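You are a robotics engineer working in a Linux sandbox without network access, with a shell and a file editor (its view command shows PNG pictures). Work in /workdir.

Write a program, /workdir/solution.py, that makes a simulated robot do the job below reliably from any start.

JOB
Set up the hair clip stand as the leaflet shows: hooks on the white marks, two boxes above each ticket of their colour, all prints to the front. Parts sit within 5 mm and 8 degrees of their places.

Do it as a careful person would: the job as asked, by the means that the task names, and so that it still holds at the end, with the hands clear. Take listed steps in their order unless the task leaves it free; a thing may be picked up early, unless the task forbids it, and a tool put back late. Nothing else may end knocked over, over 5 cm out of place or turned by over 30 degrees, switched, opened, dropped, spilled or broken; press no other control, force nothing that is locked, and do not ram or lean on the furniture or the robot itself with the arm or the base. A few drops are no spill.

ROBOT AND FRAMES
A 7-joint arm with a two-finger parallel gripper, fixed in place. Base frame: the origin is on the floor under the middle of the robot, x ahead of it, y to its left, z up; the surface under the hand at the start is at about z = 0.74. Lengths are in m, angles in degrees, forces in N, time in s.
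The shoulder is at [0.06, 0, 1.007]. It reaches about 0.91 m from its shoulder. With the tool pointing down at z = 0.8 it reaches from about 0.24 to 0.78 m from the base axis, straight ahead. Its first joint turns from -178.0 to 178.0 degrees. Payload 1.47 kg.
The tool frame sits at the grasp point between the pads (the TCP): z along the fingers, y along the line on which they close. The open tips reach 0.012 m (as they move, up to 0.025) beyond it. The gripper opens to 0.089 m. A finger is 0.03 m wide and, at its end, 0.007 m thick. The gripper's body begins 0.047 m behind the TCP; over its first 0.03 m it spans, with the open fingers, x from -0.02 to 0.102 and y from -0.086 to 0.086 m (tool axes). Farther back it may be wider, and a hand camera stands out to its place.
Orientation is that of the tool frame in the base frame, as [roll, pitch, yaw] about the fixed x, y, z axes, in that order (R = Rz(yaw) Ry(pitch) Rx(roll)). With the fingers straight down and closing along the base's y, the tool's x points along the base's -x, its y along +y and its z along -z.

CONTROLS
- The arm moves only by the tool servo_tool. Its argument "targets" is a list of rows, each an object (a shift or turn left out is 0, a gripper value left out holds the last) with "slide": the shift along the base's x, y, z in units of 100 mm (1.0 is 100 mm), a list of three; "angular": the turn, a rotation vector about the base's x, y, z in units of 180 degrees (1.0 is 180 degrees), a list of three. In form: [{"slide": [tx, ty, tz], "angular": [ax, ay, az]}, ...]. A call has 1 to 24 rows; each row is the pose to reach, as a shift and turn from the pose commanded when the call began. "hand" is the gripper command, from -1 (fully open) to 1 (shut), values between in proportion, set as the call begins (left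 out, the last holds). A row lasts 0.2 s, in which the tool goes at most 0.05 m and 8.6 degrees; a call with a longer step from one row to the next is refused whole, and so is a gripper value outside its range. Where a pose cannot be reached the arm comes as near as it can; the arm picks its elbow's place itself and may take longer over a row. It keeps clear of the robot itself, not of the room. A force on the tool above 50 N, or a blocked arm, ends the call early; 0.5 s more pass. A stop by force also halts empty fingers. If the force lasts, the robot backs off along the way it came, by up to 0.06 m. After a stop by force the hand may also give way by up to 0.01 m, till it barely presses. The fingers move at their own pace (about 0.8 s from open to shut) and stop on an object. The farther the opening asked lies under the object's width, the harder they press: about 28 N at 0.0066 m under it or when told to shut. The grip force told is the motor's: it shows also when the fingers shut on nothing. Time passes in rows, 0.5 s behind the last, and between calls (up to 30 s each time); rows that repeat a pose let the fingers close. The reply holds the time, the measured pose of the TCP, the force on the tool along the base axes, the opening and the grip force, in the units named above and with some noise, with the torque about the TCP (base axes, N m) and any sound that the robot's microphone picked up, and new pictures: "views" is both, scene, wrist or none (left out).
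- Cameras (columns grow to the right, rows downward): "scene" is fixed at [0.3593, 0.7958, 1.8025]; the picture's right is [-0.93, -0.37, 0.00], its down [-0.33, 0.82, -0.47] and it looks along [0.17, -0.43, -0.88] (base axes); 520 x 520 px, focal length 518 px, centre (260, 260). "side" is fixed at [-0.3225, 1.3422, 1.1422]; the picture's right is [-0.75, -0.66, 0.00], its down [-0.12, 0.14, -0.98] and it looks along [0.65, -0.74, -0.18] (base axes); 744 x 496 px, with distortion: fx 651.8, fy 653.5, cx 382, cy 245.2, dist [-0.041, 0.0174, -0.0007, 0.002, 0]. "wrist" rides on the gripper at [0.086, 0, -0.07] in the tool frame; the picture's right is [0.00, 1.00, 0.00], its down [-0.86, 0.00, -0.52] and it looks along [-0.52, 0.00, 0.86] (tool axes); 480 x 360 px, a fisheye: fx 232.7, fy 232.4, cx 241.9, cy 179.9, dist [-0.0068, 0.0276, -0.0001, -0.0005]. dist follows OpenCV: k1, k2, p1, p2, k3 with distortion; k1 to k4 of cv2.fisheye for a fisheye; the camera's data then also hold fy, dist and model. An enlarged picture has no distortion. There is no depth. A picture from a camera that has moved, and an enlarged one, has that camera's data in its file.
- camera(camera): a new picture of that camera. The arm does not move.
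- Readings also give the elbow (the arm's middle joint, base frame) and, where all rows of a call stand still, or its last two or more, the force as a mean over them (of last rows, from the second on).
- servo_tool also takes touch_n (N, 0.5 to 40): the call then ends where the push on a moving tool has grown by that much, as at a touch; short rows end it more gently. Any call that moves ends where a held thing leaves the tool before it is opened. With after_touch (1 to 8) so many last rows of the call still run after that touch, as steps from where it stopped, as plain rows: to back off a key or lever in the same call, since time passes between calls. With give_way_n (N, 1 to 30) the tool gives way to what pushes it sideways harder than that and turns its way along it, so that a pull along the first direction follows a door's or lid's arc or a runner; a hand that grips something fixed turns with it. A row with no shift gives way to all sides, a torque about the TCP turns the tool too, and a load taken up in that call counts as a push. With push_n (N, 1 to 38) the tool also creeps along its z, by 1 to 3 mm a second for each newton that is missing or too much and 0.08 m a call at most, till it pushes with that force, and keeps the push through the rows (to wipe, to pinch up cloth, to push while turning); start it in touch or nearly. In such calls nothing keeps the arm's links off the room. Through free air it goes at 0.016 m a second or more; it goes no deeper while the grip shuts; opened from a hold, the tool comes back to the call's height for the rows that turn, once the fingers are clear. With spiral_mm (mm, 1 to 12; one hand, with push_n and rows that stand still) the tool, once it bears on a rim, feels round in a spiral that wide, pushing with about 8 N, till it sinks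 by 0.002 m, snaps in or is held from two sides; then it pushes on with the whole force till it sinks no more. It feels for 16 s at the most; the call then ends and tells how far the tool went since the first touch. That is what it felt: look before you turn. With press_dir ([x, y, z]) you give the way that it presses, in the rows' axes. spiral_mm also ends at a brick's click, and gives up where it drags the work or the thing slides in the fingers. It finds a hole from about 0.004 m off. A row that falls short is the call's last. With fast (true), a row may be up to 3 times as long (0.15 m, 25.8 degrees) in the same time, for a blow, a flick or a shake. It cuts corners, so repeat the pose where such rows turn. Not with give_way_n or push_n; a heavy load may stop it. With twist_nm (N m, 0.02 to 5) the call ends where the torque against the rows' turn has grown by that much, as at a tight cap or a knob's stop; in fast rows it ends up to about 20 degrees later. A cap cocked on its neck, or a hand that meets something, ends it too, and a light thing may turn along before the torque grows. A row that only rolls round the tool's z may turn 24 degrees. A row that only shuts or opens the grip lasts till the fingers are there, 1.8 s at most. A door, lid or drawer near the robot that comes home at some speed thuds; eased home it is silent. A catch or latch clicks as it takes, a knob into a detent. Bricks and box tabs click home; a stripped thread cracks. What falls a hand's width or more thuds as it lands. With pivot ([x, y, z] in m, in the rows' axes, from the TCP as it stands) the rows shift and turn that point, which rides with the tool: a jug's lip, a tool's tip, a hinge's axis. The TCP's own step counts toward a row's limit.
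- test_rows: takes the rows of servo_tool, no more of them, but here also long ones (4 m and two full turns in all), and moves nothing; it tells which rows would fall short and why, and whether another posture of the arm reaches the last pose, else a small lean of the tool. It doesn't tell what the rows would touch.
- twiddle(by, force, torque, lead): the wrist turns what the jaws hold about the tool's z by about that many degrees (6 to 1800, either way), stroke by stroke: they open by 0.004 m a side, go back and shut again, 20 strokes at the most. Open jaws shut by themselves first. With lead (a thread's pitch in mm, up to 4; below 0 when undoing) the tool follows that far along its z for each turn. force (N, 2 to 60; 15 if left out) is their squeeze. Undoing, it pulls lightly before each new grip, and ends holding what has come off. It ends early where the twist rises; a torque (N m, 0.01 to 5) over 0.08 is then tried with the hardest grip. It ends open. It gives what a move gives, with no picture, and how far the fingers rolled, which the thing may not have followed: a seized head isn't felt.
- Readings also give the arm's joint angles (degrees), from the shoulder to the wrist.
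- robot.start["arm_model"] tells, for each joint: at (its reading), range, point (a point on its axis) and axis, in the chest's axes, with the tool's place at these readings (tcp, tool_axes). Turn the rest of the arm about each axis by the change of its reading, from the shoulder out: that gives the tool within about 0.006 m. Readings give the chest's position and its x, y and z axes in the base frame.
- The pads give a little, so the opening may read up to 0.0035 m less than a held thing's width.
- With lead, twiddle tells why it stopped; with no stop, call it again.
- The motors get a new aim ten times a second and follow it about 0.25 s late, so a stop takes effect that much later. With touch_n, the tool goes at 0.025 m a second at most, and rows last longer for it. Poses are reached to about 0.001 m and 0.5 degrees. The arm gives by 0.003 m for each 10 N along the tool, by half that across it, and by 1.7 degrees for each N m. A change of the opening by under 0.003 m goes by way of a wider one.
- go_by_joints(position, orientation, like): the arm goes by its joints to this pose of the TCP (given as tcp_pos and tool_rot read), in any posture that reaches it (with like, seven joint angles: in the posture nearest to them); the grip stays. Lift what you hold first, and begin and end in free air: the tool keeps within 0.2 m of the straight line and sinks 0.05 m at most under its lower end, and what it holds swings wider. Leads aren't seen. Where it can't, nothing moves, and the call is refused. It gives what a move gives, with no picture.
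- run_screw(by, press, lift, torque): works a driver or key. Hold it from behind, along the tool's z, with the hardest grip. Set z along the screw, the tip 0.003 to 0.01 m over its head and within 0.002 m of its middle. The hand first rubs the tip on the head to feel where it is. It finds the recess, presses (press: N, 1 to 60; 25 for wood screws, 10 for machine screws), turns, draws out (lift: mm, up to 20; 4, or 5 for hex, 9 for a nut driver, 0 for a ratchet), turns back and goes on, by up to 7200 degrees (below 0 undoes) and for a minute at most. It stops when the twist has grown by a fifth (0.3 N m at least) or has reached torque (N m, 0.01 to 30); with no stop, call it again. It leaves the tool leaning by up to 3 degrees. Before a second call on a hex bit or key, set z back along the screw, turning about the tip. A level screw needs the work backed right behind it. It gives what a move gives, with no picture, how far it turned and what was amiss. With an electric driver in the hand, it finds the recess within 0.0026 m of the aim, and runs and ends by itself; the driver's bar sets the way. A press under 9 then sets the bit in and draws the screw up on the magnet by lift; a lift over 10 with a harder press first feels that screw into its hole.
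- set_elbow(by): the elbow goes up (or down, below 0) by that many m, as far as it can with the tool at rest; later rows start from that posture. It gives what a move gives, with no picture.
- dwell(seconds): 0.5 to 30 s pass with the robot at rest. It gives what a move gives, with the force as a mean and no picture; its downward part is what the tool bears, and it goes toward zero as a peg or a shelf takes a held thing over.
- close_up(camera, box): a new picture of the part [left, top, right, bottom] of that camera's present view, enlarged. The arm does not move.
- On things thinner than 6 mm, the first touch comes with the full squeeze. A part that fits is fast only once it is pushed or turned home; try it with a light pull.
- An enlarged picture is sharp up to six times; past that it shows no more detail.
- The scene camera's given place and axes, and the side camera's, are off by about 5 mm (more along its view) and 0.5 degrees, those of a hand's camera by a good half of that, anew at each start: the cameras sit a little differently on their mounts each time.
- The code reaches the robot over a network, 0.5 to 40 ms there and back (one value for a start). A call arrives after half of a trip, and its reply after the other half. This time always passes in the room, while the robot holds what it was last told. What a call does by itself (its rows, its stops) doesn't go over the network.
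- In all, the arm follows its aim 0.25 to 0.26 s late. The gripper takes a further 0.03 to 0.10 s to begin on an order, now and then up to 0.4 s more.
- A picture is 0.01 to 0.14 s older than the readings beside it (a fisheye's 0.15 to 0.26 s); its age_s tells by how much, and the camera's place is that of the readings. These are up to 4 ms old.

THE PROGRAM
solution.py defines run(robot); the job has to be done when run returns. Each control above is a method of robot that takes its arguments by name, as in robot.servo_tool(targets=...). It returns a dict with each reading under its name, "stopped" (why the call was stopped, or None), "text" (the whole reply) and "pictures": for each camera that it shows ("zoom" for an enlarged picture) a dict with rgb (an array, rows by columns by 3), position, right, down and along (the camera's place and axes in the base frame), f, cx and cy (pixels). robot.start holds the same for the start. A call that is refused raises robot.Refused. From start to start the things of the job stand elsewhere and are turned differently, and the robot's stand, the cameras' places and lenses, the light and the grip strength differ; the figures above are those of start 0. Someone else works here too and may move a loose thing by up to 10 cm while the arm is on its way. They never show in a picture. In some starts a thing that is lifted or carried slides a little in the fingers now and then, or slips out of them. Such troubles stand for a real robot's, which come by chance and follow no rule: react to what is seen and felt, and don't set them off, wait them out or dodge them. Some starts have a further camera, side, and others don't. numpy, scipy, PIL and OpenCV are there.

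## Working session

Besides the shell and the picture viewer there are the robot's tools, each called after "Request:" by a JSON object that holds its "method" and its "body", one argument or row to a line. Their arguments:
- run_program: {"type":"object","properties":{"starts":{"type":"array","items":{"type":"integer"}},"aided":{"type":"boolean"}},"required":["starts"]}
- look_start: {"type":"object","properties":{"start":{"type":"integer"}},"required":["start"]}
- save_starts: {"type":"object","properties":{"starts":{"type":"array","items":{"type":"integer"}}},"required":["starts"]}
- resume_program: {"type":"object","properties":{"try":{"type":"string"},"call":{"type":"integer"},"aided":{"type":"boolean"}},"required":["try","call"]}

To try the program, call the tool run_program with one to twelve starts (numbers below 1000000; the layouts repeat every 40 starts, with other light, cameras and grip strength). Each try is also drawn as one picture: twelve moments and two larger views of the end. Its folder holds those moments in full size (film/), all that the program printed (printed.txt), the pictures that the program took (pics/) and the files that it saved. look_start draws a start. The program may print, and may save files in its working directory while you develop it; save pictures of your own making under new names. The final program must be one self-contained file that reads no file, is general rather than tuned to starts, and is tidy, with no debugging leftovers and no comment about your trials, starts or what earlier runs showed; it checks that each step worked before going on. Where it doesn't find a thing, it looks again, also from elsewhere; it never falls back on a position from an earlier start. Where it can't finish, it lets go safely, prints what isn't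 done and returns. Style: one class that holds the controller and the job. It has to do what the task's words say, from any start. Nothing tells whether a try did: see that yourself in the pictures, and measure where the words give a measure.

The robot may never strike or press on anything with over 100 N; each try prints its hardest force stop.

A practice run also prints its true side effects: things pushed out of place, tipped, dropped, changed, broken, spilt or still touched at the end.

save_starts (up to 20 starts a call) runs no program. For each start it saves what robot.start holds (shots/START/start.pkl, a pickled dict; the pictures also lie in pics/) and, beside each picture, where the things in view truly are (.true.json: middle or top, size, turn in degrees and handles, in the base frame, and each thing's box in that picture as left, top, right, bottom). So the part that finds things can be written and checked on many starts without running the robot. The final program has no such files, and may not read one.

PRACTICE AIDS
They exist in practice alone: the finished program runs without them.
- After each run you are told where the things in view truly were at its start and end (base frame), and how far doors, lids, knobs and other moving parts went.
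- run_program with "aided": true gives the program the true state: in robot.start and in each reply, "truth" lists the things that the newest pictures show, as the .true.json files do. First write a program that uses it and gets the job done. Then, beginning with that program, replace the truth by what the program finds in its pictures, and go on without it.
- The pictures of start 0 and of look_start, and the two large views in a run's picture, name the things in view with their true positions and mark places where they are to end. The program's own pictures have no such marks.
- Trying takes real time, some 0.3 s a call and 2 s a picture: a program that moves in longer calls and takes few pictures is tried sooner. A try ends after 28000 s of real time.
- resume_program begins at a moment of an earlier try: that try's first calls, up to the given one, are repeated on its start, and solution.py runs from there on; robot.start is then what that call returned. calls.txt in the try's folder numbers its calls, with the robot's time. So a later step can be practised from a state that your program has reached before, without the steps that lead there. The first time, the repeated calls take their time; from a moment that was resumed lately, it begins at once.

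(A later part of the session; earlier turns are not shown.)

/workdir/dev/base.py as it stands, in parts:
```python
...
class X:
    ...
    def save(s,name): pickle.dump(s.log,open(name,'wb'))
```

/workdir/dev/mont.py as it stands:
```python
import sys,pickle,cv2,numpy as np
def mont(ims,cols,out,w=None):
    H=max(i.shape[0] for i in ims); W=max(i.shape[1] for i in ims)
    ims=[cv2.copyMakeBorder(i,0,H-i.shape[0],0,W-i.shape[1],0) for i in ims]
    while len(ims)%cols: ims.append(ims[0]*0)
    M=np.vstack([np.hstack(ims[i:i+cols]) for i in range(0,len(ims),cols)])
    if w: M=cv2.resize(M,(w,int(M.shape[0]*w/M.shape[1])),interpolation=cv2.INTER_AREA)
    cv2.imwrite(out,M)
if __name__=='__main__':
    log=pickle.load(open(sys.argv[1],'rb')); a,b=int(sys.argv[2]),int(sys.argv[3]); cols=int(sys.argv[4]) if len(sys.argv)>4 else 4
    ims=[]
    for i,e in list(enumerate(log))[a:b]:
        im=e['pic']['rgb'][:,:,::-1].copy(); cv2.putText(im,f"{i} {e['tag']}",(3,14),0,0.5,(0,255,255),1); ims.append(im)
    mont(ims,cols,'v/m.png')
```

Request:
{"method": "run_program", "body": {
  "starts": [0],
  "aided": true
}}

```text
start 0: the program ran to its end; ended at 97 s after 103 calls; force stops 0; side effects: none; picture: runs/006_start0/film.png
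truly, at the start (base frame, m): peg stand middle [0.575, 0.263, 0.85], turned -172.0 degrees; hook bar middle [0.502, 0.601, 0.755], turned 2.0 degrees; header sign middle [0.517, -0.244, 0.775], turned -166.0 degrees; bar hook middle [0.358, 0.424, 0.752], turned -54.0 degrees; hair clip box middle [0.417, -0.094, 0.794], turned -98.0 degrees; hair clip box middle [0.548, -0.112, 0.794], turned -98.0 degrees; bar hook middle [0.442, 0.439, 0.773], turned -11.0 degrees; hair clip box middle [0.373, -0.088, 0.794], turned -98.0 degrees; hair clip box middle [0.504, -0.106, 0.794], turned -98.0 degrees; bar hook middle [0.496, 0.429, 0.773], turned -11.0 degrees; hair clip box middle [0.461, -0.1, 0.794], turned -98.0 degrees; hair clip box middle [0.591, -0.118, 0.794], turned -98.0 degrees
truly, at the end (base frame, m): peg stand middle [0.575, 0.263, 0.85], turned -172.0 degrees; hook bar middle [0.502, 0.601, 0.755], turned 2.0 degrees; header sign middle [0.517, -0.244, 0.775], turned -166.0 degrees; bar hook middle [0.358, 0.424, 0.752], turned -54.0 degrees; hair clip box middle [0.417, -0.094, 0.794], turned -98.0 degrees; hair clip box middle [0.548, -0.112, 0.794], turned -98.0 degrees; bar hook middle [0.442, 0.439, 0.773], turned -11.0 degrees; hair clip box middle [0.373, -0.088, 0.794], turned -98.0 degrees; hair clip box middle [0.504, -0.106, 0.794], turned -98.0 degrees; bar hook middle [0.496, 0.429, 0.773], turned -11.0 degrees; hair clip box middle [0.461, -0.1, 0.794], turned -98.0 degrees; hair clip box middle [0.591, -0.118, 0.794], turned -98.0 degrees; sign holder middle [0.517, -0.244, 0.75], turned 14.0 degrees; slotted carton middle [0.482, -0.103, 0.756], turned -98.0 degrees; marker pen middle [0.906, -0.26, 0.749], turned -75.0 degrees
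-6.4, 63.9, 3.6, 81.6, 34.0]
go [0.4618 0.4351 0.8756] err [0.4 1.2 0.9] [ 0.03 -0.31  0.16] [34.8, 39.8, 9.1, 75.7, 11.1, 77.8, -130.3]
go [0.4098 0.4453 0.8722] err [-0.2 -1.7 -1.6] [ 0.06  0.29 -0.4 ] [51.2, 21.5, 3.3, 106.4, -11.8, 49.3, -106.9]
go [0.4381 0.4447 0.859 ] err [-0.6 -0.   1.1] [-0.17 -0.11 -0.  ] [51.8, 27.8, -2.6, 97.5, 1.5, 54.7, -75.3]
go [0.4433 0.4458 0.859 ] err [-0.2  0.7  0.4] [-0.08  0.12  0.  ] [56.9, 29.1, -9.0, 96.1, 5.5, 55.2, -33.1]
go [0.4528 0.4948 0.8604] err [-1.3 -3.2 -0.7] [ 1.87 -0.36  0.1 ] [57.6, 68.5, -10.3, 26.7, -0.2, 104.8, -27.0]
go [0.4585 0.4502 0.8569] err [ 0.6 -0.9  0.3] [ 0.05  0.28 -0.03] [59.5, 39.8, -16.9, 78.9, 13.3, 72.0, 6.4]
go [0.4742 0.4327 0.8722] err [ 0.2 -0.   0.5] [-0.37 -0.34 -0.06] [61.0, 36.1, -23.0, 84.2, 21.2, 68.9, 43.6]
go [0.4555 0.4189 0.8747] err [ 0.2 -0.4 -0.3] [ 0.25  0.17 -0.1 ] [73.9, 29.0, -33.9, 99.1, 23.5, 57.7, 86.6]
go [0.4557 0.4185 0.9244] err [-1.1 -0.7  0.2] [-0.  -0.   0.2] [74.3, 25.2, -35.0, 95.7, 20.3, 64.0, 88.9]
go [0.4745 0.6    0.8733] err [ -2.8 -17.4   4.6] [  0.05   0.3  -21.7 ] [53.7, 68.6, 4.0, 24.4, -3.3, 87.2, -104.9]
go [0.4963 0.5363 0.8906] err [ 0.4 -0.2  0. ] [ 0.1  -0.01  0.3 ] [71.0, 48.7, -36.2, 67.7, 35.2, 66.2, 128.0]
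go [0.5  0.5  1.05] err [ 0.6  0.6 -0.3] [-0.01 -0.1  -0.12] [65.3, 41.2, -37.1, 52.5, 30.1, 86.5, 131.4]
go [0.58 0.47 1.02] err [-1.7 -0.9 -0.5] [0.16 0.23 0.15] [45.6, 38.2, -1.5, 58.4, -7.6, 71.1, -143.9]
go [0.4  0.1  1.08] err [1.8 2.3 0. ] [ 0.09  0.05 -0.2 ] [32.8, -24.3, -12.8, 121.3, -5.2, 82.5, -98.0]
go [ 0.4142 -0.114   0.9106] err [-1.1 -1.1 -1.6] [-0.38  0.15  0.04] [21.3, -14.0, -48.1, 137.7, 11.0, 58.7, -113.7]
go [ 0.4238 -0.0453  0.9001] err [-0.  -0.8  2.3] [ 0.36 -0.34 -0.2 ] [18.9, -13.0, -16.1, 141.9, -26.1, 57.1, -62.8]
go [ 0.4355 -0.0784  0.9097] err [ 0.9 -0.3  0.7] [-0.1   0.43  0.09] [12.7, -10.9, -22.3, 137.0, -8.6, 56.3, -44.3]
go [ 0.441  -0.0974  0.9097] err [-1.6  1.1 -1.5] [ 0.1  -0.01  0.19] [7.3, -8.4, -20.9, 134.9, -3.8, 56.8, -3.3]
go [ 0.3959 -0.0689  0.9072] err [ 0.4 -1.5  1. ] [ 0.34 -0.1  -0.05] [23.4, -29.4, -31.8, 152.3, -27.5, 50.0, -118.4]
go [ 0.3695 -0.0813  0.9001] err [ 0.7  0.1 -1. ] [-0.16  0.15  0.04] [19.3, -46.6, -38.9, 166.0, -44.1, 41.5, -148.5]
go [ 0.5028 -0.1872  0.9179] err [-1.6  0.7  0.6] [ 0.05 -0.19 -0.27] [27.8, 2.2, -48.4, 125.2, -7.3, 48.4, -119.7]
go [ 0.5437 -0.2374  0.9083] err [ 1.3 -0.4 -0.1] [0.07 0.12 0.  ] [21.8, 26.5, -55.5, 105.0, 24.9, 61.6, -57.1]
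```

```bash
cd /workdir; python3 dev/mont.py runs/006_start0/log.pkl 0 15 3; python3 - <<'EOF'
import pickle,cv2,sys
sys.path.insert(0,'dev')
from mont import mont
log=pickle.load(open('runs/006_start0/log.pkl','rb'))
print([(i,e['tag']) for i,e in enumerate(log)])
g=lambda i:log[i]['pic']['rgb'][:,:,::-1]
mont([g(i)[:,170:580] for i in (0,2,6,8,10,14)]+[g(i) for i in (1,7)],4,'v/m.png')
mont([g(i) for i in range(16,31,2)],4,'v/m2.png')
EOF
```

```text
[(0, 'grip 0.0888'), (1, 'w 0.0888'), (2, 'grip 0.0560'), (3, 'w 0.0560'), (4, 'grip 0.0308'), (5, 'w 0.0308'), (6, 'grip 0.0163'), (7, 'w 0.0163'), (8, 'grip 0.0000'), (9, 'w 0.0000'), (10, 'grip 0.0888'), (11, 'grip 0.0559'), (12, 'grip 0.0310'), (13, 'grip 0.0154'), (14, 'grip 0.0001'), (15, 'hk0_all'), (16, 'hk0'), (17, 'hk1_all'), (18, 'hk1'), (19, 'hk2_all'), (20, 'hk2'), (21, 'hk3_all'), (22, 'hk3'), (23, 'hk4_all'), (24, 'hk4'), (25, 'hk5_all'), (26, 'hk5'), (27, 'hk6_all'), (28, 'hk6'), (29, 'hk7_all'), (30, 'hk7'), (31, 'bar0_all'), (32, 'bar0'), (33, 'bar1_all'), (34, 'bar1'), (35, 'leaf'), (36, 'leafz'), (37, 'leafz'), (38, 'box0_all'), (39, 'box0'), (40, 'box1_all'), (41, 'box1'), (42, 'box2_all'), (43, 'box2'), (44, 'box3_all'), (45, 'box3'), (46, 'box4_all'), (47, 'box4'), (48, 'box5_all'), (49, 'box5'), (50, 'sign0_all'), (51, 'sign0'), (52, 'sign1_all'), (53, 'sign1')]
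```

View /workdir/v/m.png

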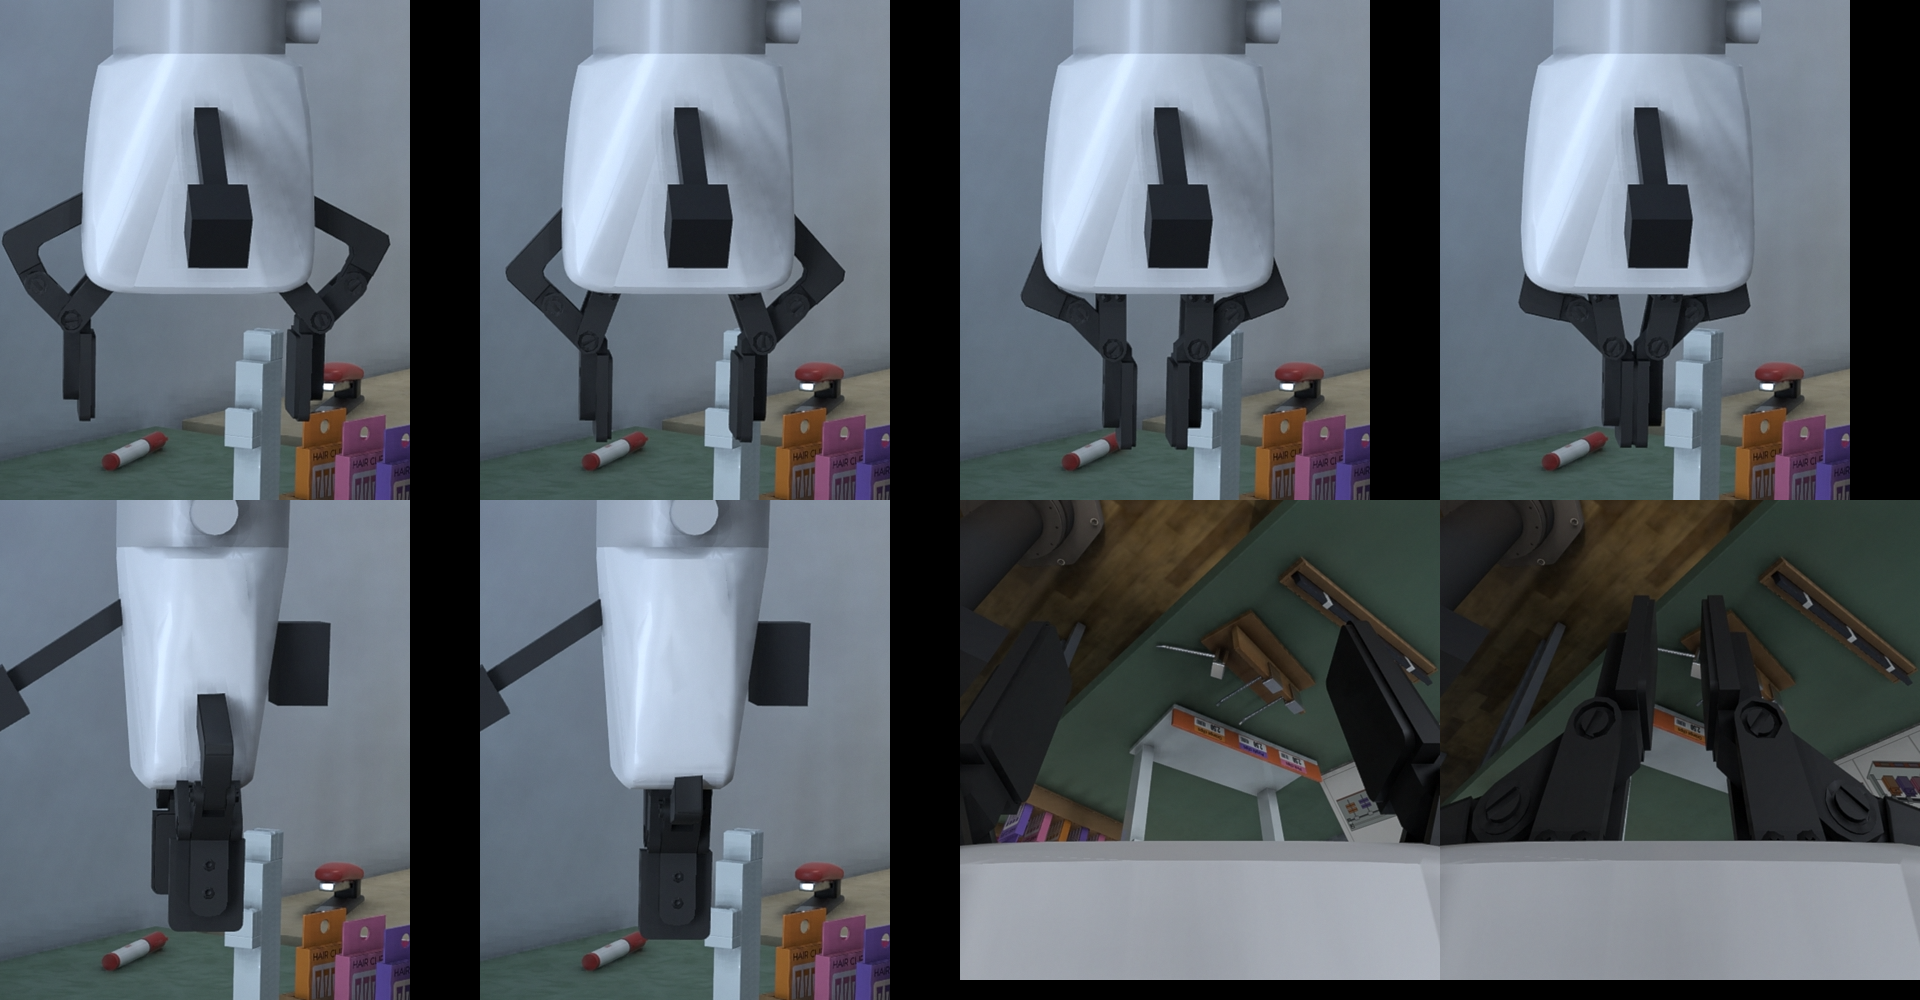

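View /workdir/v/m2.png

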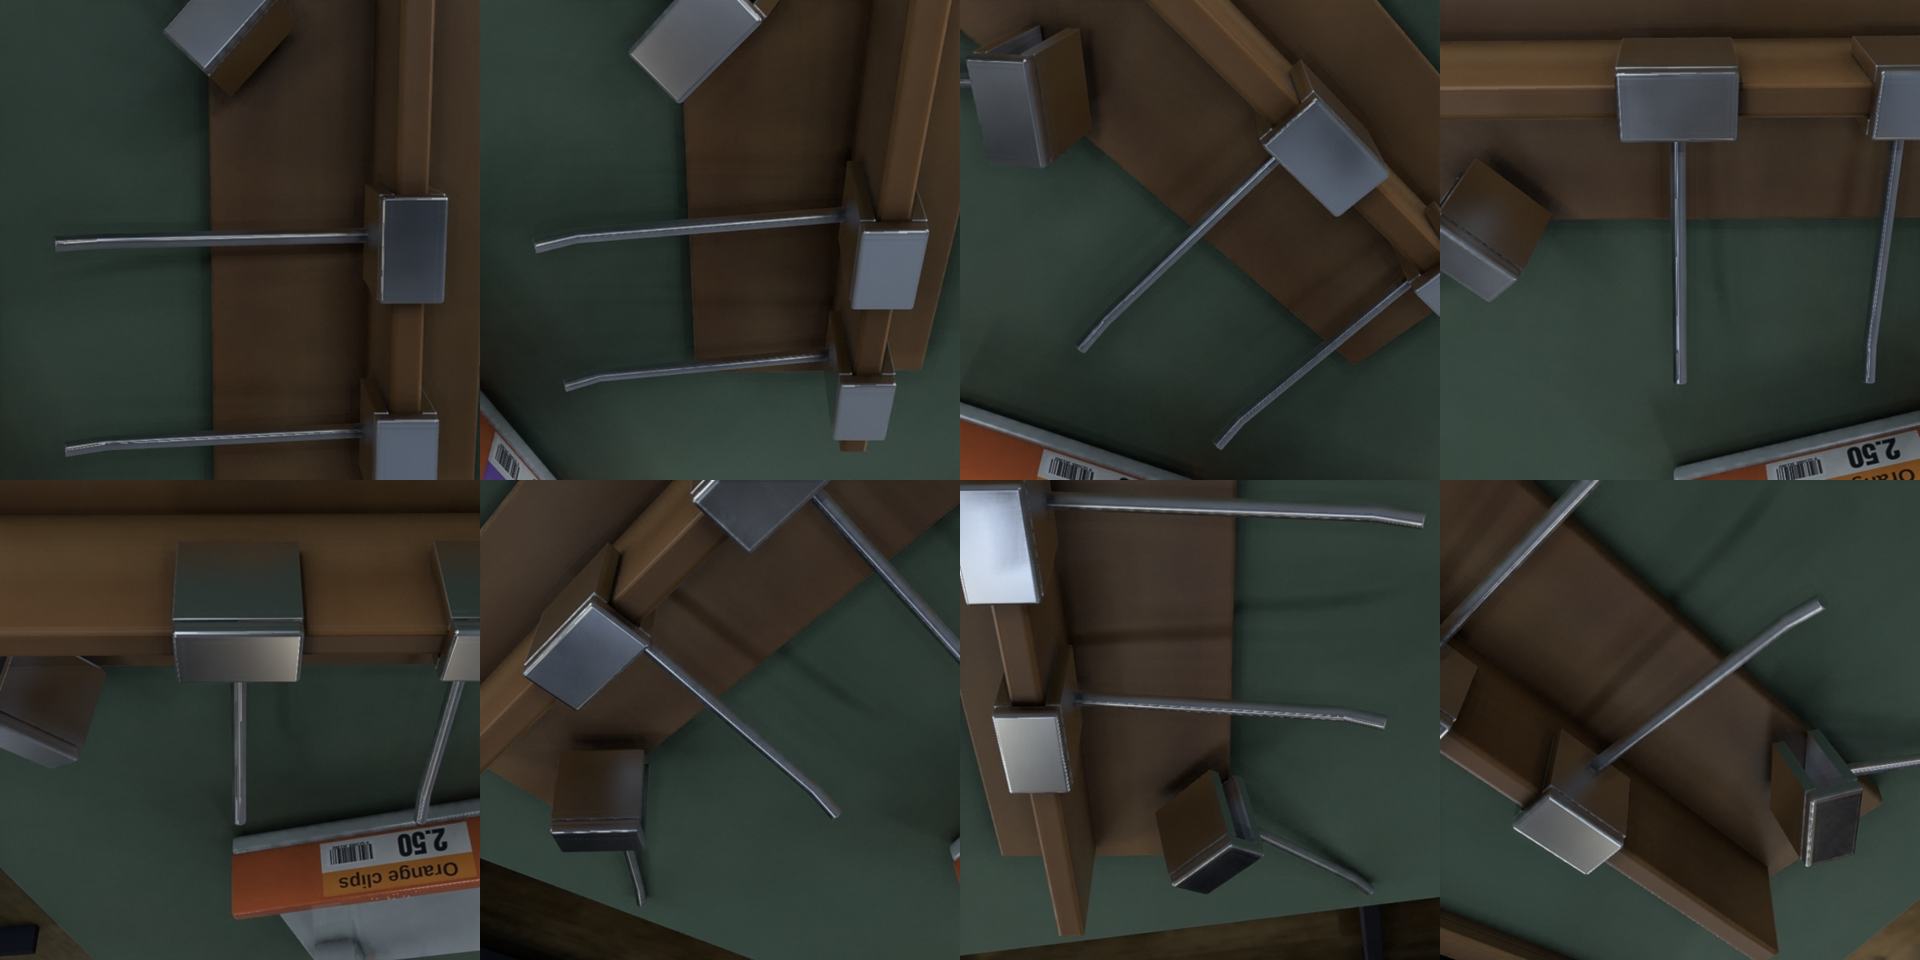

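```bash
cd /workdir; python3 - <<'EOF'
import pickle,cv2,sys
sys.path.insert(0,'dev')
from mont import mont
log=pickle.load(open('runs/006_start0/log.pkl','rb'))
g=lambda i:log[i]['pic']['rgb'][:,:,::-1]
mont([g(i) for i in (31,32,34,36,37,38,39,41,43,45,49,53)],4,'v/m.png')
EOF
```

```text
(no output)
```

View /workdir/v/m.png

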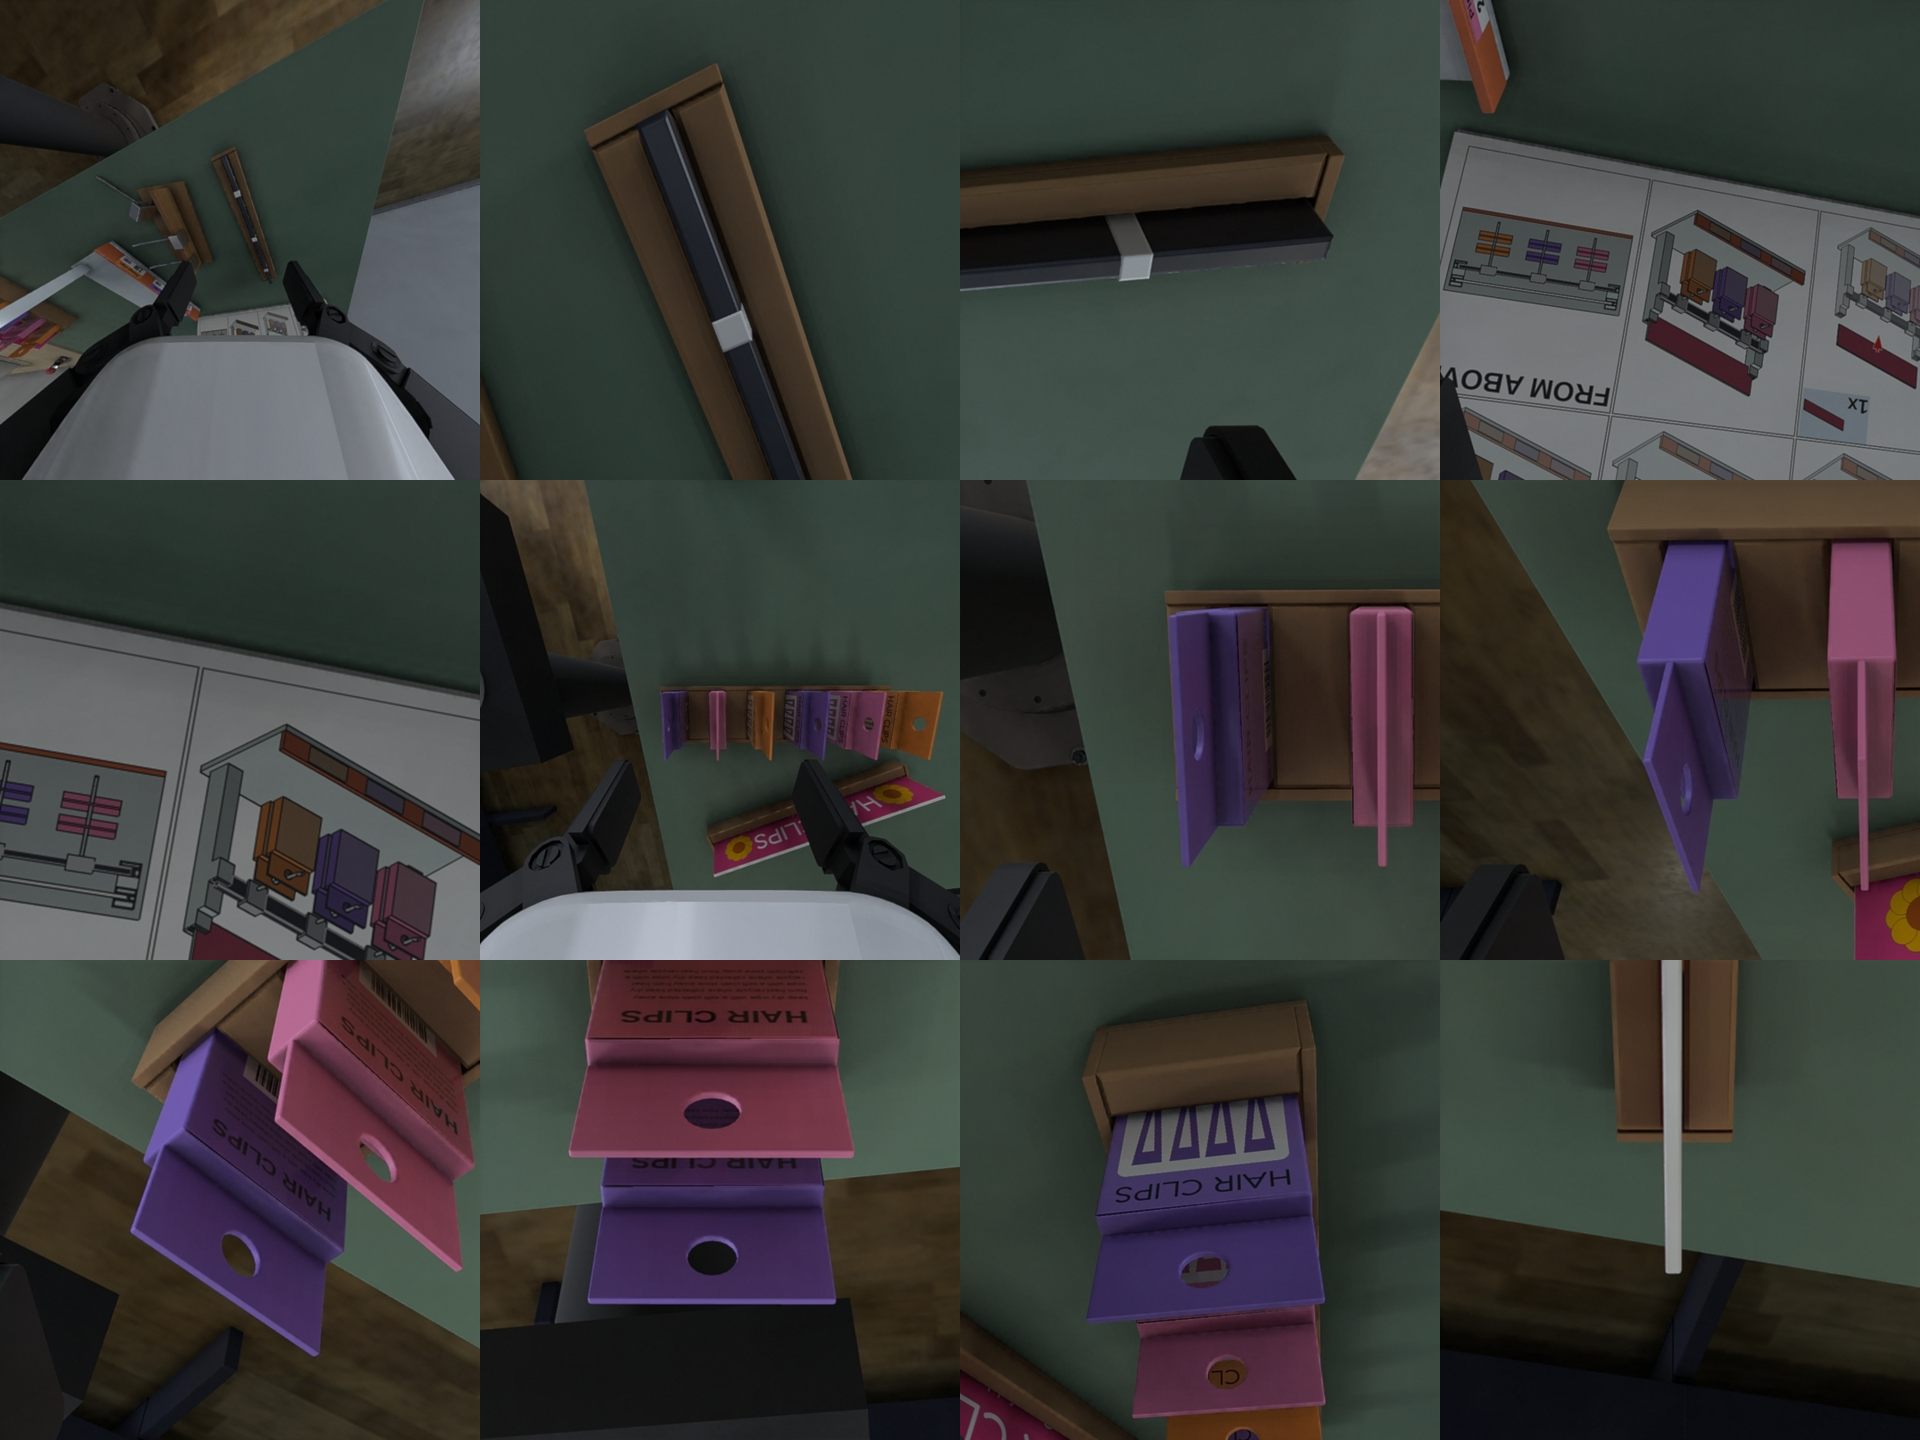

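```bash
cd /workdir; cat > dev/geo.py <<'EOF'
import numpy as np, cv2, pickle
from scipy.spatial.transform import Rotation as Rot
from scipy.optimize import least_squares
np.set_printoptions(precision=4,suppress=True,linewidth=160)
def Rz(a): return Rot.from_euler('z',a,degrees=True).as_matrix()
def rv(v): return Rot.from_rotvec(v).as_matrix()
class Cam:
    def __init__(s,pic):
        s.pic=pic; s.img=pic['rgb']; s.p0=np.array(pic['position'],float)
        M=np.array([pic['right'],pic['down'],pic['along']],float).T
        u,_,vt=np.linalg.svd(M); s.R0=u@vt
        s.f=pic['f']; s.fy=pic.get('fy',s.f); s.c=np.array([pic['cx'],pic['cy']]); s.model=pic.get('model'); s.dist=pic.get('dist')
        s.set(np.zeros(6))
    def set(s,c): s.p=s.p0+s.R0@c[:3]; s.R=s.R0@rv(c[3:6])
    def proj(s,P):
        q=(P-s.p)@s.R
        if s.model=='fisheye':
            r=np.hypot(q[...,0],q[...,1]); t=np.arctan2(r,q[...,2]); k=s.dist
            g=t*(1+k[0]*t**2+k[1]*t**4+k[2]*t**6+k[3]*t**8)/np.maximum(r,1e-9); xy=q[...,:2]*g[...,None]
        else: xy=q[...,:2]/q[...,2:]
        return xy*[s.f,s.fy]+s.c-0.5
    def ray(s,uv):
        xy=(np.array(uv,float)+0.5-s.c)/[s.f,s.fy]; d=np.append(xy,1); return s.R@d/np.linalg.norm(d)
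def tri(obs):
    A=np.zeros((3,3));b=np.zeros(3)
    for c,uv in obs:
        d=c.ray(uv); M=np.eye(3)-np.outer(d,d); A+=M;b+=M@c.p
    P=np.linalg.solve(A,b); return P,[np.round(c.proj(P)-uv,1) for c,uv in obs]
EOF
python3 - <<'EOF'
import sys; sys.path.insert(0,'dev')
from geo import *
log=pickle.load(open('runs/005_start0/log.pkl','rb')); C=[Cam(e['pic']) for e in log]
S=np.array([0.575,0.263,0.74]); RS=Rz(-172)
def t(n,*o):
    P,e=tri([(C[i],uv) for i,uv in o]); print(n,(P-S)@RS*1000,e)
t('post top front inner L',(4,(253,210)),(8,(193,240)),(12,(183,247)),(20,(219,234)))
t('post top front outer L',(4,(264,277)),(8,(268,240)),(12,(262,247)),(20,(258,266)))
t('post top back inner L',(4,(135,223)),(20,(126,274)))
t('head front top outer',(4,(225,341)),(8,(291,317)),(12,(274,329)),(20,(234,342)))
t('head back top outer',(4,(144,349)),(8,(272,376)),(20,(177,363)))
t('bracket front top outer',(4,(302,191)),(8,(233,139)),(12,(240,128)),(20,(281,156)))
t('bracket front bot inner',(4,(285,76)),(8,(154,102)),(12,(143,72)),(20,(235,55)))
t('strip top L',(3,(299,311)),(7,(352,167)),(11,(362,153)),(19,(324,259)))
t('strip top R',(3,(283,96)),(7,(126,167)),(11,(116,152)),(19,(214,68)))
EOF
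```

```text
post top front inner L [-122.6847   33.8313  200.869 ] [array([-2.6, -5. ]), array([-4. ,  3.2]), array([5.9, 1.3]), array([ 5. , -0.7])]
post top front outer L [-143.1557   33.0698  201.656 ] [array([-1.6, -3.6]), array([-2. ,  2.3]), array([4., 2.]), array([ 3.3, -1.5])]
post top back inner L [-121.041    64.4689  203.8603] [array([-1.7, -1.6]), array([1.9, 0.8])]
head front top outer [-143.8227   44.7909  220.6269] [array([-1.6, -4.2]), array([-1.7,  2.5]), array([4.3, 2.9]), array([ 3.3, -2.4])]
head back top outer [-144.7216   64.6915  220.8072] [array([0.9, 0.6]), array([0.2, 2. ]), array([ 0.1, -1.8])]
bracket front top outer [-143.4718   18.8502  169.642 ] [array([-1.4, -3.3]), array([-2.4,  2.4]), array([4.8, 2.7]), array([ 3.5, -2.3])]
bracket front bot inner [-125.3466   19.1158  143.1318] [array([-2.4,  3.6]), array([-16.7,   1.3]), array([11.7, -0.2]), array([ 4.6, -0.2])]
strip top L [-149.9792  -75.6029   36.4349] [array([-0.8, -1. ]), array([-0.4, -1.1]), array([1.3, 1.4]), array([0.6, 0. ])]
strip top R [149.6377 -76.705   35.6762] [array([-0.5,  0.4]), array([-1.3, -1. ]), array([0.6, 0.2]), array([-0.1,  0.7])]
```

```bash
cd /workdir; cat > dev/meas.py <<'EOF'
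from geo import *
def box(x0,x1,y0,y1,z0,z1): return np.array([[min(x0,x1),min(y0,y1),min(z0,z1)],[max(x0,x1),max(y0,y1),max(z0,z1)]])/1000
def edges_of(B):
    E=[]
    for lo,hi in B:
        for ax in range(3):
            u,v=(ax+1)%3,(ax+2)%3
            for a in (lo,hi):
                for b in (lo,hi):
                    p=lo.copy();p[u]=a[u];p[v]=b[v];q=p.copy();q[ax]=hi[ax];E.append((p,q))
    return np.array(E).reshape(-1,2,3)
def inside(P,B): return ((P[:,None]>B[None,:,0])&(P[:,None]<B[None,:,1])).all(2).any(1)
def blocked(P,c,B,eps=2e-4):
    d=c-P; d=np.where(np.abs(d)<1e-9,1e-9,d)
    t0=(B[None,:,0]+eps-P[:,None])/d[:,None]; t1=(B[None,:,1]-eps-P[:,None])/d[:,None]
    a=np.minimum(t0,t1).max(2); b=np.maximum(t0,t1).min(2)
    return ((a<b)&(b>0)&(a<1)).any(1)
def hand_boxes(op):
    o=op*500; tip=25-13*(op/0.089)**2.5
    B=[box(-40,40,-56,56,-170,-45)]
    for s in (-1,1):
        B+= [box(-19,19,s*(o-3),s*(o+18),-30,tip+4),box(-22,22,s*(o-12),s*(o+48),-70,-15)]
    return np.array(B)
class Model:
    """fn(d)->dict(boxes,lines,rods,hidden)"""
    def __init__(s,fn,d,step=0.002):
        s.fn=fn; m=fn(d); B=np.array(m['boxes']); E=s.segs(m); nb=12*len(B)
        idx=[];ts=[]
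        for i,(a,b) in enumerate(E):
            L=np.linalg.norm(b-a); n=max(1,int(min(L/step,25))); t=(np.arange(n)+.5)/n
            if i<nb:
                if L<0.0025: continue
                P=a+t[:,None]*(b-a); ax=np.argmax(np.abs(b-a)); u,v=np.eye(3)[(ax+1)%3]*3e-4,np.eye(3)[(ax+2)%3]*3e-4
                k=sum(inside(P+i1*u+i2*v,B).astype(int) for i1 in(-1,1) for i2 in(-1,1)); t=t[k%2==1]
            idx+=[i]*len(t); ts+=list(t)
        s.idx=np.array(idx); s.t=np.array(ts)
    def segs(s,m):
        E=list(edges_of(np.array(m['boxes'])))+[np.array(l)/1000 for l in m.get('lines',[])]; s.rad=[0]*len(E)
        for a,b,r in m.get('rods',[]):
            E+=[np.array([a,b])/1000]*2; s.rad+=[r/1000,-r/1000]
        return np.array(E)
    def pts(s,d):
        m=s.fn(d); E=s.segs(m)[s.idx]; T=E[:,1]-E[:,0]
        return E[:,0]+s.t[:,None]*T, T/np.linalg.norm(T,axis=1)[:,None], np.array(s.rad)[s.idx], np.array(list(m['boxes'])+m.get('hidden',[]))
def world(P,T,r,R,t,c):
    P=P@R.T+t; T=T@R.T; n=np.cross(T,P-c.p); n/=np.linalg.norm(n,axis=1)[:,None]
    return P+n*r[:,None],T
def search(c,uv,n,rng):
    if not hasattr(c,'g'): c.g=cv2.GaussianBlur(np.sqrt(c.img.astype(np.float32)+4),(0,0),0.8)
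    k=np.arange(-rng-1,rng+1.1,0.5); tv=np.stack([-n[:,1],n[:,0]],1); prof=0
    for j in (-2,0,2):
        X=(uv+j*tv)[:,None]+k[None,:,None]*n[:,None]
        prof=prof+cv2.remap(c.g,X[...,0].astype(np.float32),X[...,1].astype(np.float32),cv2.INTER_LINEAR,borderMode=cv2.BORDER_REPLICATE)/3
    g=np.linalg.norm(prof[:,2:]-prof[:,:-2],axis=2); k=k[1:-1]
    pk=(g[:,1:-1]>=g[:,:-2])&(g[:,1:-1]>g[:,2:]); sc=np.where(pk,np.sqrt(g[:,1:-1])*np.exp(-.5*(k[1:-1]/(rng*.7))**2),0)
    i=sc.argmax(1)+1; r=np.arange(len(i)); a,b,cc=g[r,i-1],g[r,i],g[r,i+1]
    off=k[i]+0.25*(a-cc)/np.minimum(a-2*b+cc,-1e-6)
    return off,np.where(sc.max(1)>0,b,0)
def fit(objs,d,views,cal,free,freecal=True,ranges=(4,3,2,1.5,1,1,.7,.7),fixed=(),verbose=True):
    """objs: list of [model,R,t,dofmask]; views: (cam,p,R,opening)"""
    for mm in ranges:
        M=[]
        for c,*_ in views: c.set(cal)
        for oi,(m,R,t,dof) in enumerate(objs):
            P,T,r,B=m.pts(d)
            for c,tp,tR,op in views:
                W,Tw=world(P,T,r,R,t,c); uv=c.proj(W); h,w=c.img.shape[:2]
                ok=(((W-c.p)@c.R)[:,2]>0.02)&(uv>4).all(1)&(uv[:,0]<w-5)&(uv[:,1]<h-5)
                for m2,R2,t2,_ in objs: ok&=~blocked((W-t2)@R2,(c.p-t2)@R2,m2.pts(d)[3] if m2 is not m else B)
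                ok&=~blocked((W-tp)@tR,(c.p-tp)@tR,hand_boxes(op))
                dv=c.proj(W+Tw*1e-3)-uv; L=np.linalg.norm(dv,axis=1); sc=c.f/np.linalg.norm(W-c.p,axis=1)/1000
                ok&=L>0.25*sc
                i=np.nonzero(ok)[0]
                if len(i)<3: continue
                n=np.stack([-dv[i,1],dv[i,0]],1)/L[i,None]
                off,g=search(c,uv[i],n,max(2.5,mm*np.median(sc[i])))
                k=g>0.08; M.append((oi,c,i[k],uv[i][k]+n[k]*off[k,None],n[k],np.minimum(g[k]/0.4,1)**.5,np.maximum(1,.2*mm*sc[i][k])))
        def unpack(x):
            d2=dict(d); 
            for j,kx in enumerate(free): d2[kx]=d[kx]+x[j]
            j=len(free); c2=cal+x[j:j+6]*1e-3*freecal; j+=6; ps=[]
            for m,R,t,dof in objs:
                v=x[j:j+6]*np.array(dof)*1e-3; j+=6; ps.append((rv(v[3:])@R,t+v[:3]))
            return d2,c2,ps
        def res(x):
            d2,c2,ps=unpack(x); out=[]; pts=[o[0].pts(d2) for o in objs]
            for c,*_ in views: c.set(c2)
            for oi,c,i,q,n,w,s in M:
                P,T,r,B=pts[oi]; W,_=world(P[i],T[i],r[i],*ps[oi],c); out.append(((c.proj(W)-q)*n).sum(1)*w/s)
            return np.concatenate(out+[x*0.05])
        o=least_squares(res,np.zeros(len(free)+6+6*len(objs)),loss='cauchy',f_scale=1,diff_step=None,max_nfev=6,x_scale=1)
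        d,cal,ps=unpack(o.x)
        for ob,(R,t) in zip(objs,ps): ob[1],ob[2]=R,t
    if verbose:
        print('n',len(o.fun),'med',np.median(np.abs(o.fun)),'cal',cal*1000)
        print({k:round(float(d[k]),2) for k in free})
        for m,R,t,_ in objs: print(t,Rot.from_matrix(R).as_euler('xyz',degrees=True))
    for c,*_ in views: c.set(cal)
    return d,cal
def draw(objs,d,view,scale=2):
    c,tp,tR,op=view; im=cv2.resize((255*(c.img[:,:,::-1]/255)**.75).astype(np.uint8),None,fx=scale,fy=scale,interpolation=cv2.INTER_CUBIC)
    for m,R,t,_ in objs:
        P,T,r,B=m.pts(d); W,_=world(P,T,r,R,t,c); ok=((W-c.p)@c.R)[:,2]>0.02
        for m2,R2,t2,_ in objs: ok&=~blocked((W-t2)@R2,(c.p-t2)@R2,m2.pts(d)[3])
        for u in c.proj(W[ok]):
            if np.abs(u).max()<3000: cv2.circle(im,tuple(((u+.5)*scale*8-4).astype(int)),8,(0,0,255),-1,cv2.LINE_AA,3)
    return im
def load(f): return [(Cam(e['pic']),e['p'],e['R'],e['opening']) for e in pickle.load(open(f,'rb'))]
EOF
cat > dev/m_stand.py <<'EOF'
from meas import *
from mont import mont
def stand(d):
    g=type('o',(),d)
    B=[box(-150,150,-75,75,0,g.bz),box(-g.sx,g.sx,g.sy0,g.sy1,g.bz,g.sz)]
    for s in (-1,1):
        B+=[box(s*g.px0,s*g.px1,g.py0,g.py1,g.bz,g.pz),
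            box(s*g.px0,s*g.px1,g.hy0,g.hy1,g.pz,g.hz),box(s*g.px0,s*g.px1,g.hy2,g.py1,g.pz,g.hz),box(s*g.hx,s*g.px1,g.hy1,g.hy2,g.pz,g.hz),
            box(s*g.px0,s*g.px1,g.ky0,g.py0,g.kz0,g.kz1),box(s*g.px0,s*g.px1,g.ky0,g.ky1,g.kz1,g.kz2),box(s*g.kx,s*g.px1,g.ky1,g.py0,g.kz1,g.kz2)]
    return dict(boxes=B)
d=dict(bz=8,sx=150,sy0=-75,sy1=-70,sz=34,px0=122,px1=142,py0=35,py1=65,pz=200,hy0=46,hy1=52,hy2=58,hz=220,hx=137,ky0=20,ky1=25,kz0=142,kz1=148,kz2=168,kx=137)
if __name__=='__main__':
    V=load('runs/005_start0/log.pkl'); U=[v for i,v in enumerate(V) if i>=2 and (i-2)%4!=0]
    objs=[[Model(stand,d),Rz(-172),np.array([0.575,0.263,0.74]),[1,1,0,0,0,1]]]
    d,cal=fit(objs,d,U,np.zeros(6),[],ranges=(5,4,3,2))
    d,cal=fit(objs,d,U,cal,list(d),ranges=(3,2,1.5,1,1,.7))
    np.save('dev/cal0.npy',cal)
    mont([draw(objs,d,V[i]) for i in (4,5,8,20)],2,'v/m.png')
EOF
time python3 dev/m_stand.py
```

```text
n 8132 med 0.8151386633903805 cal [ 2.4057  2.0373  5.3556  8.0381 -9.9806 12.7975]
{}
[0.575  0.2635 0.74  ] [   0.        0.     -172.9307]
n 7697 med 0.5551045925982768 cal [ 1.3584  1.042   3.1473  3.4104 -6.3787  7.5863]
{'bz': 10.8, 'sx': 149.92, 'sy0': -75.56, 'sy1': -69.57, 'sz': 36.24, 'px0': 122.56, 'px1': 143.43, 'py0': 34.22, 'py1': 65.78, 'pz': 200.86, 'hy0': 45.83, 'hy1': 52.31, 'hy2': 57.42, 'hz': 220.21, 'hx': 136.68, 'ky0': 20.09, 'ky1': 25.57, 'kz0': 142.64, 'kz1': 151.04, 'kz2': 168.49, 'kx': 136.83}
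[0.5749 0.2635 0.74  ] [   0.        0.     -172.4768]
real	0m6.685s
user	0m10.760s
sys	0m0.188s
```

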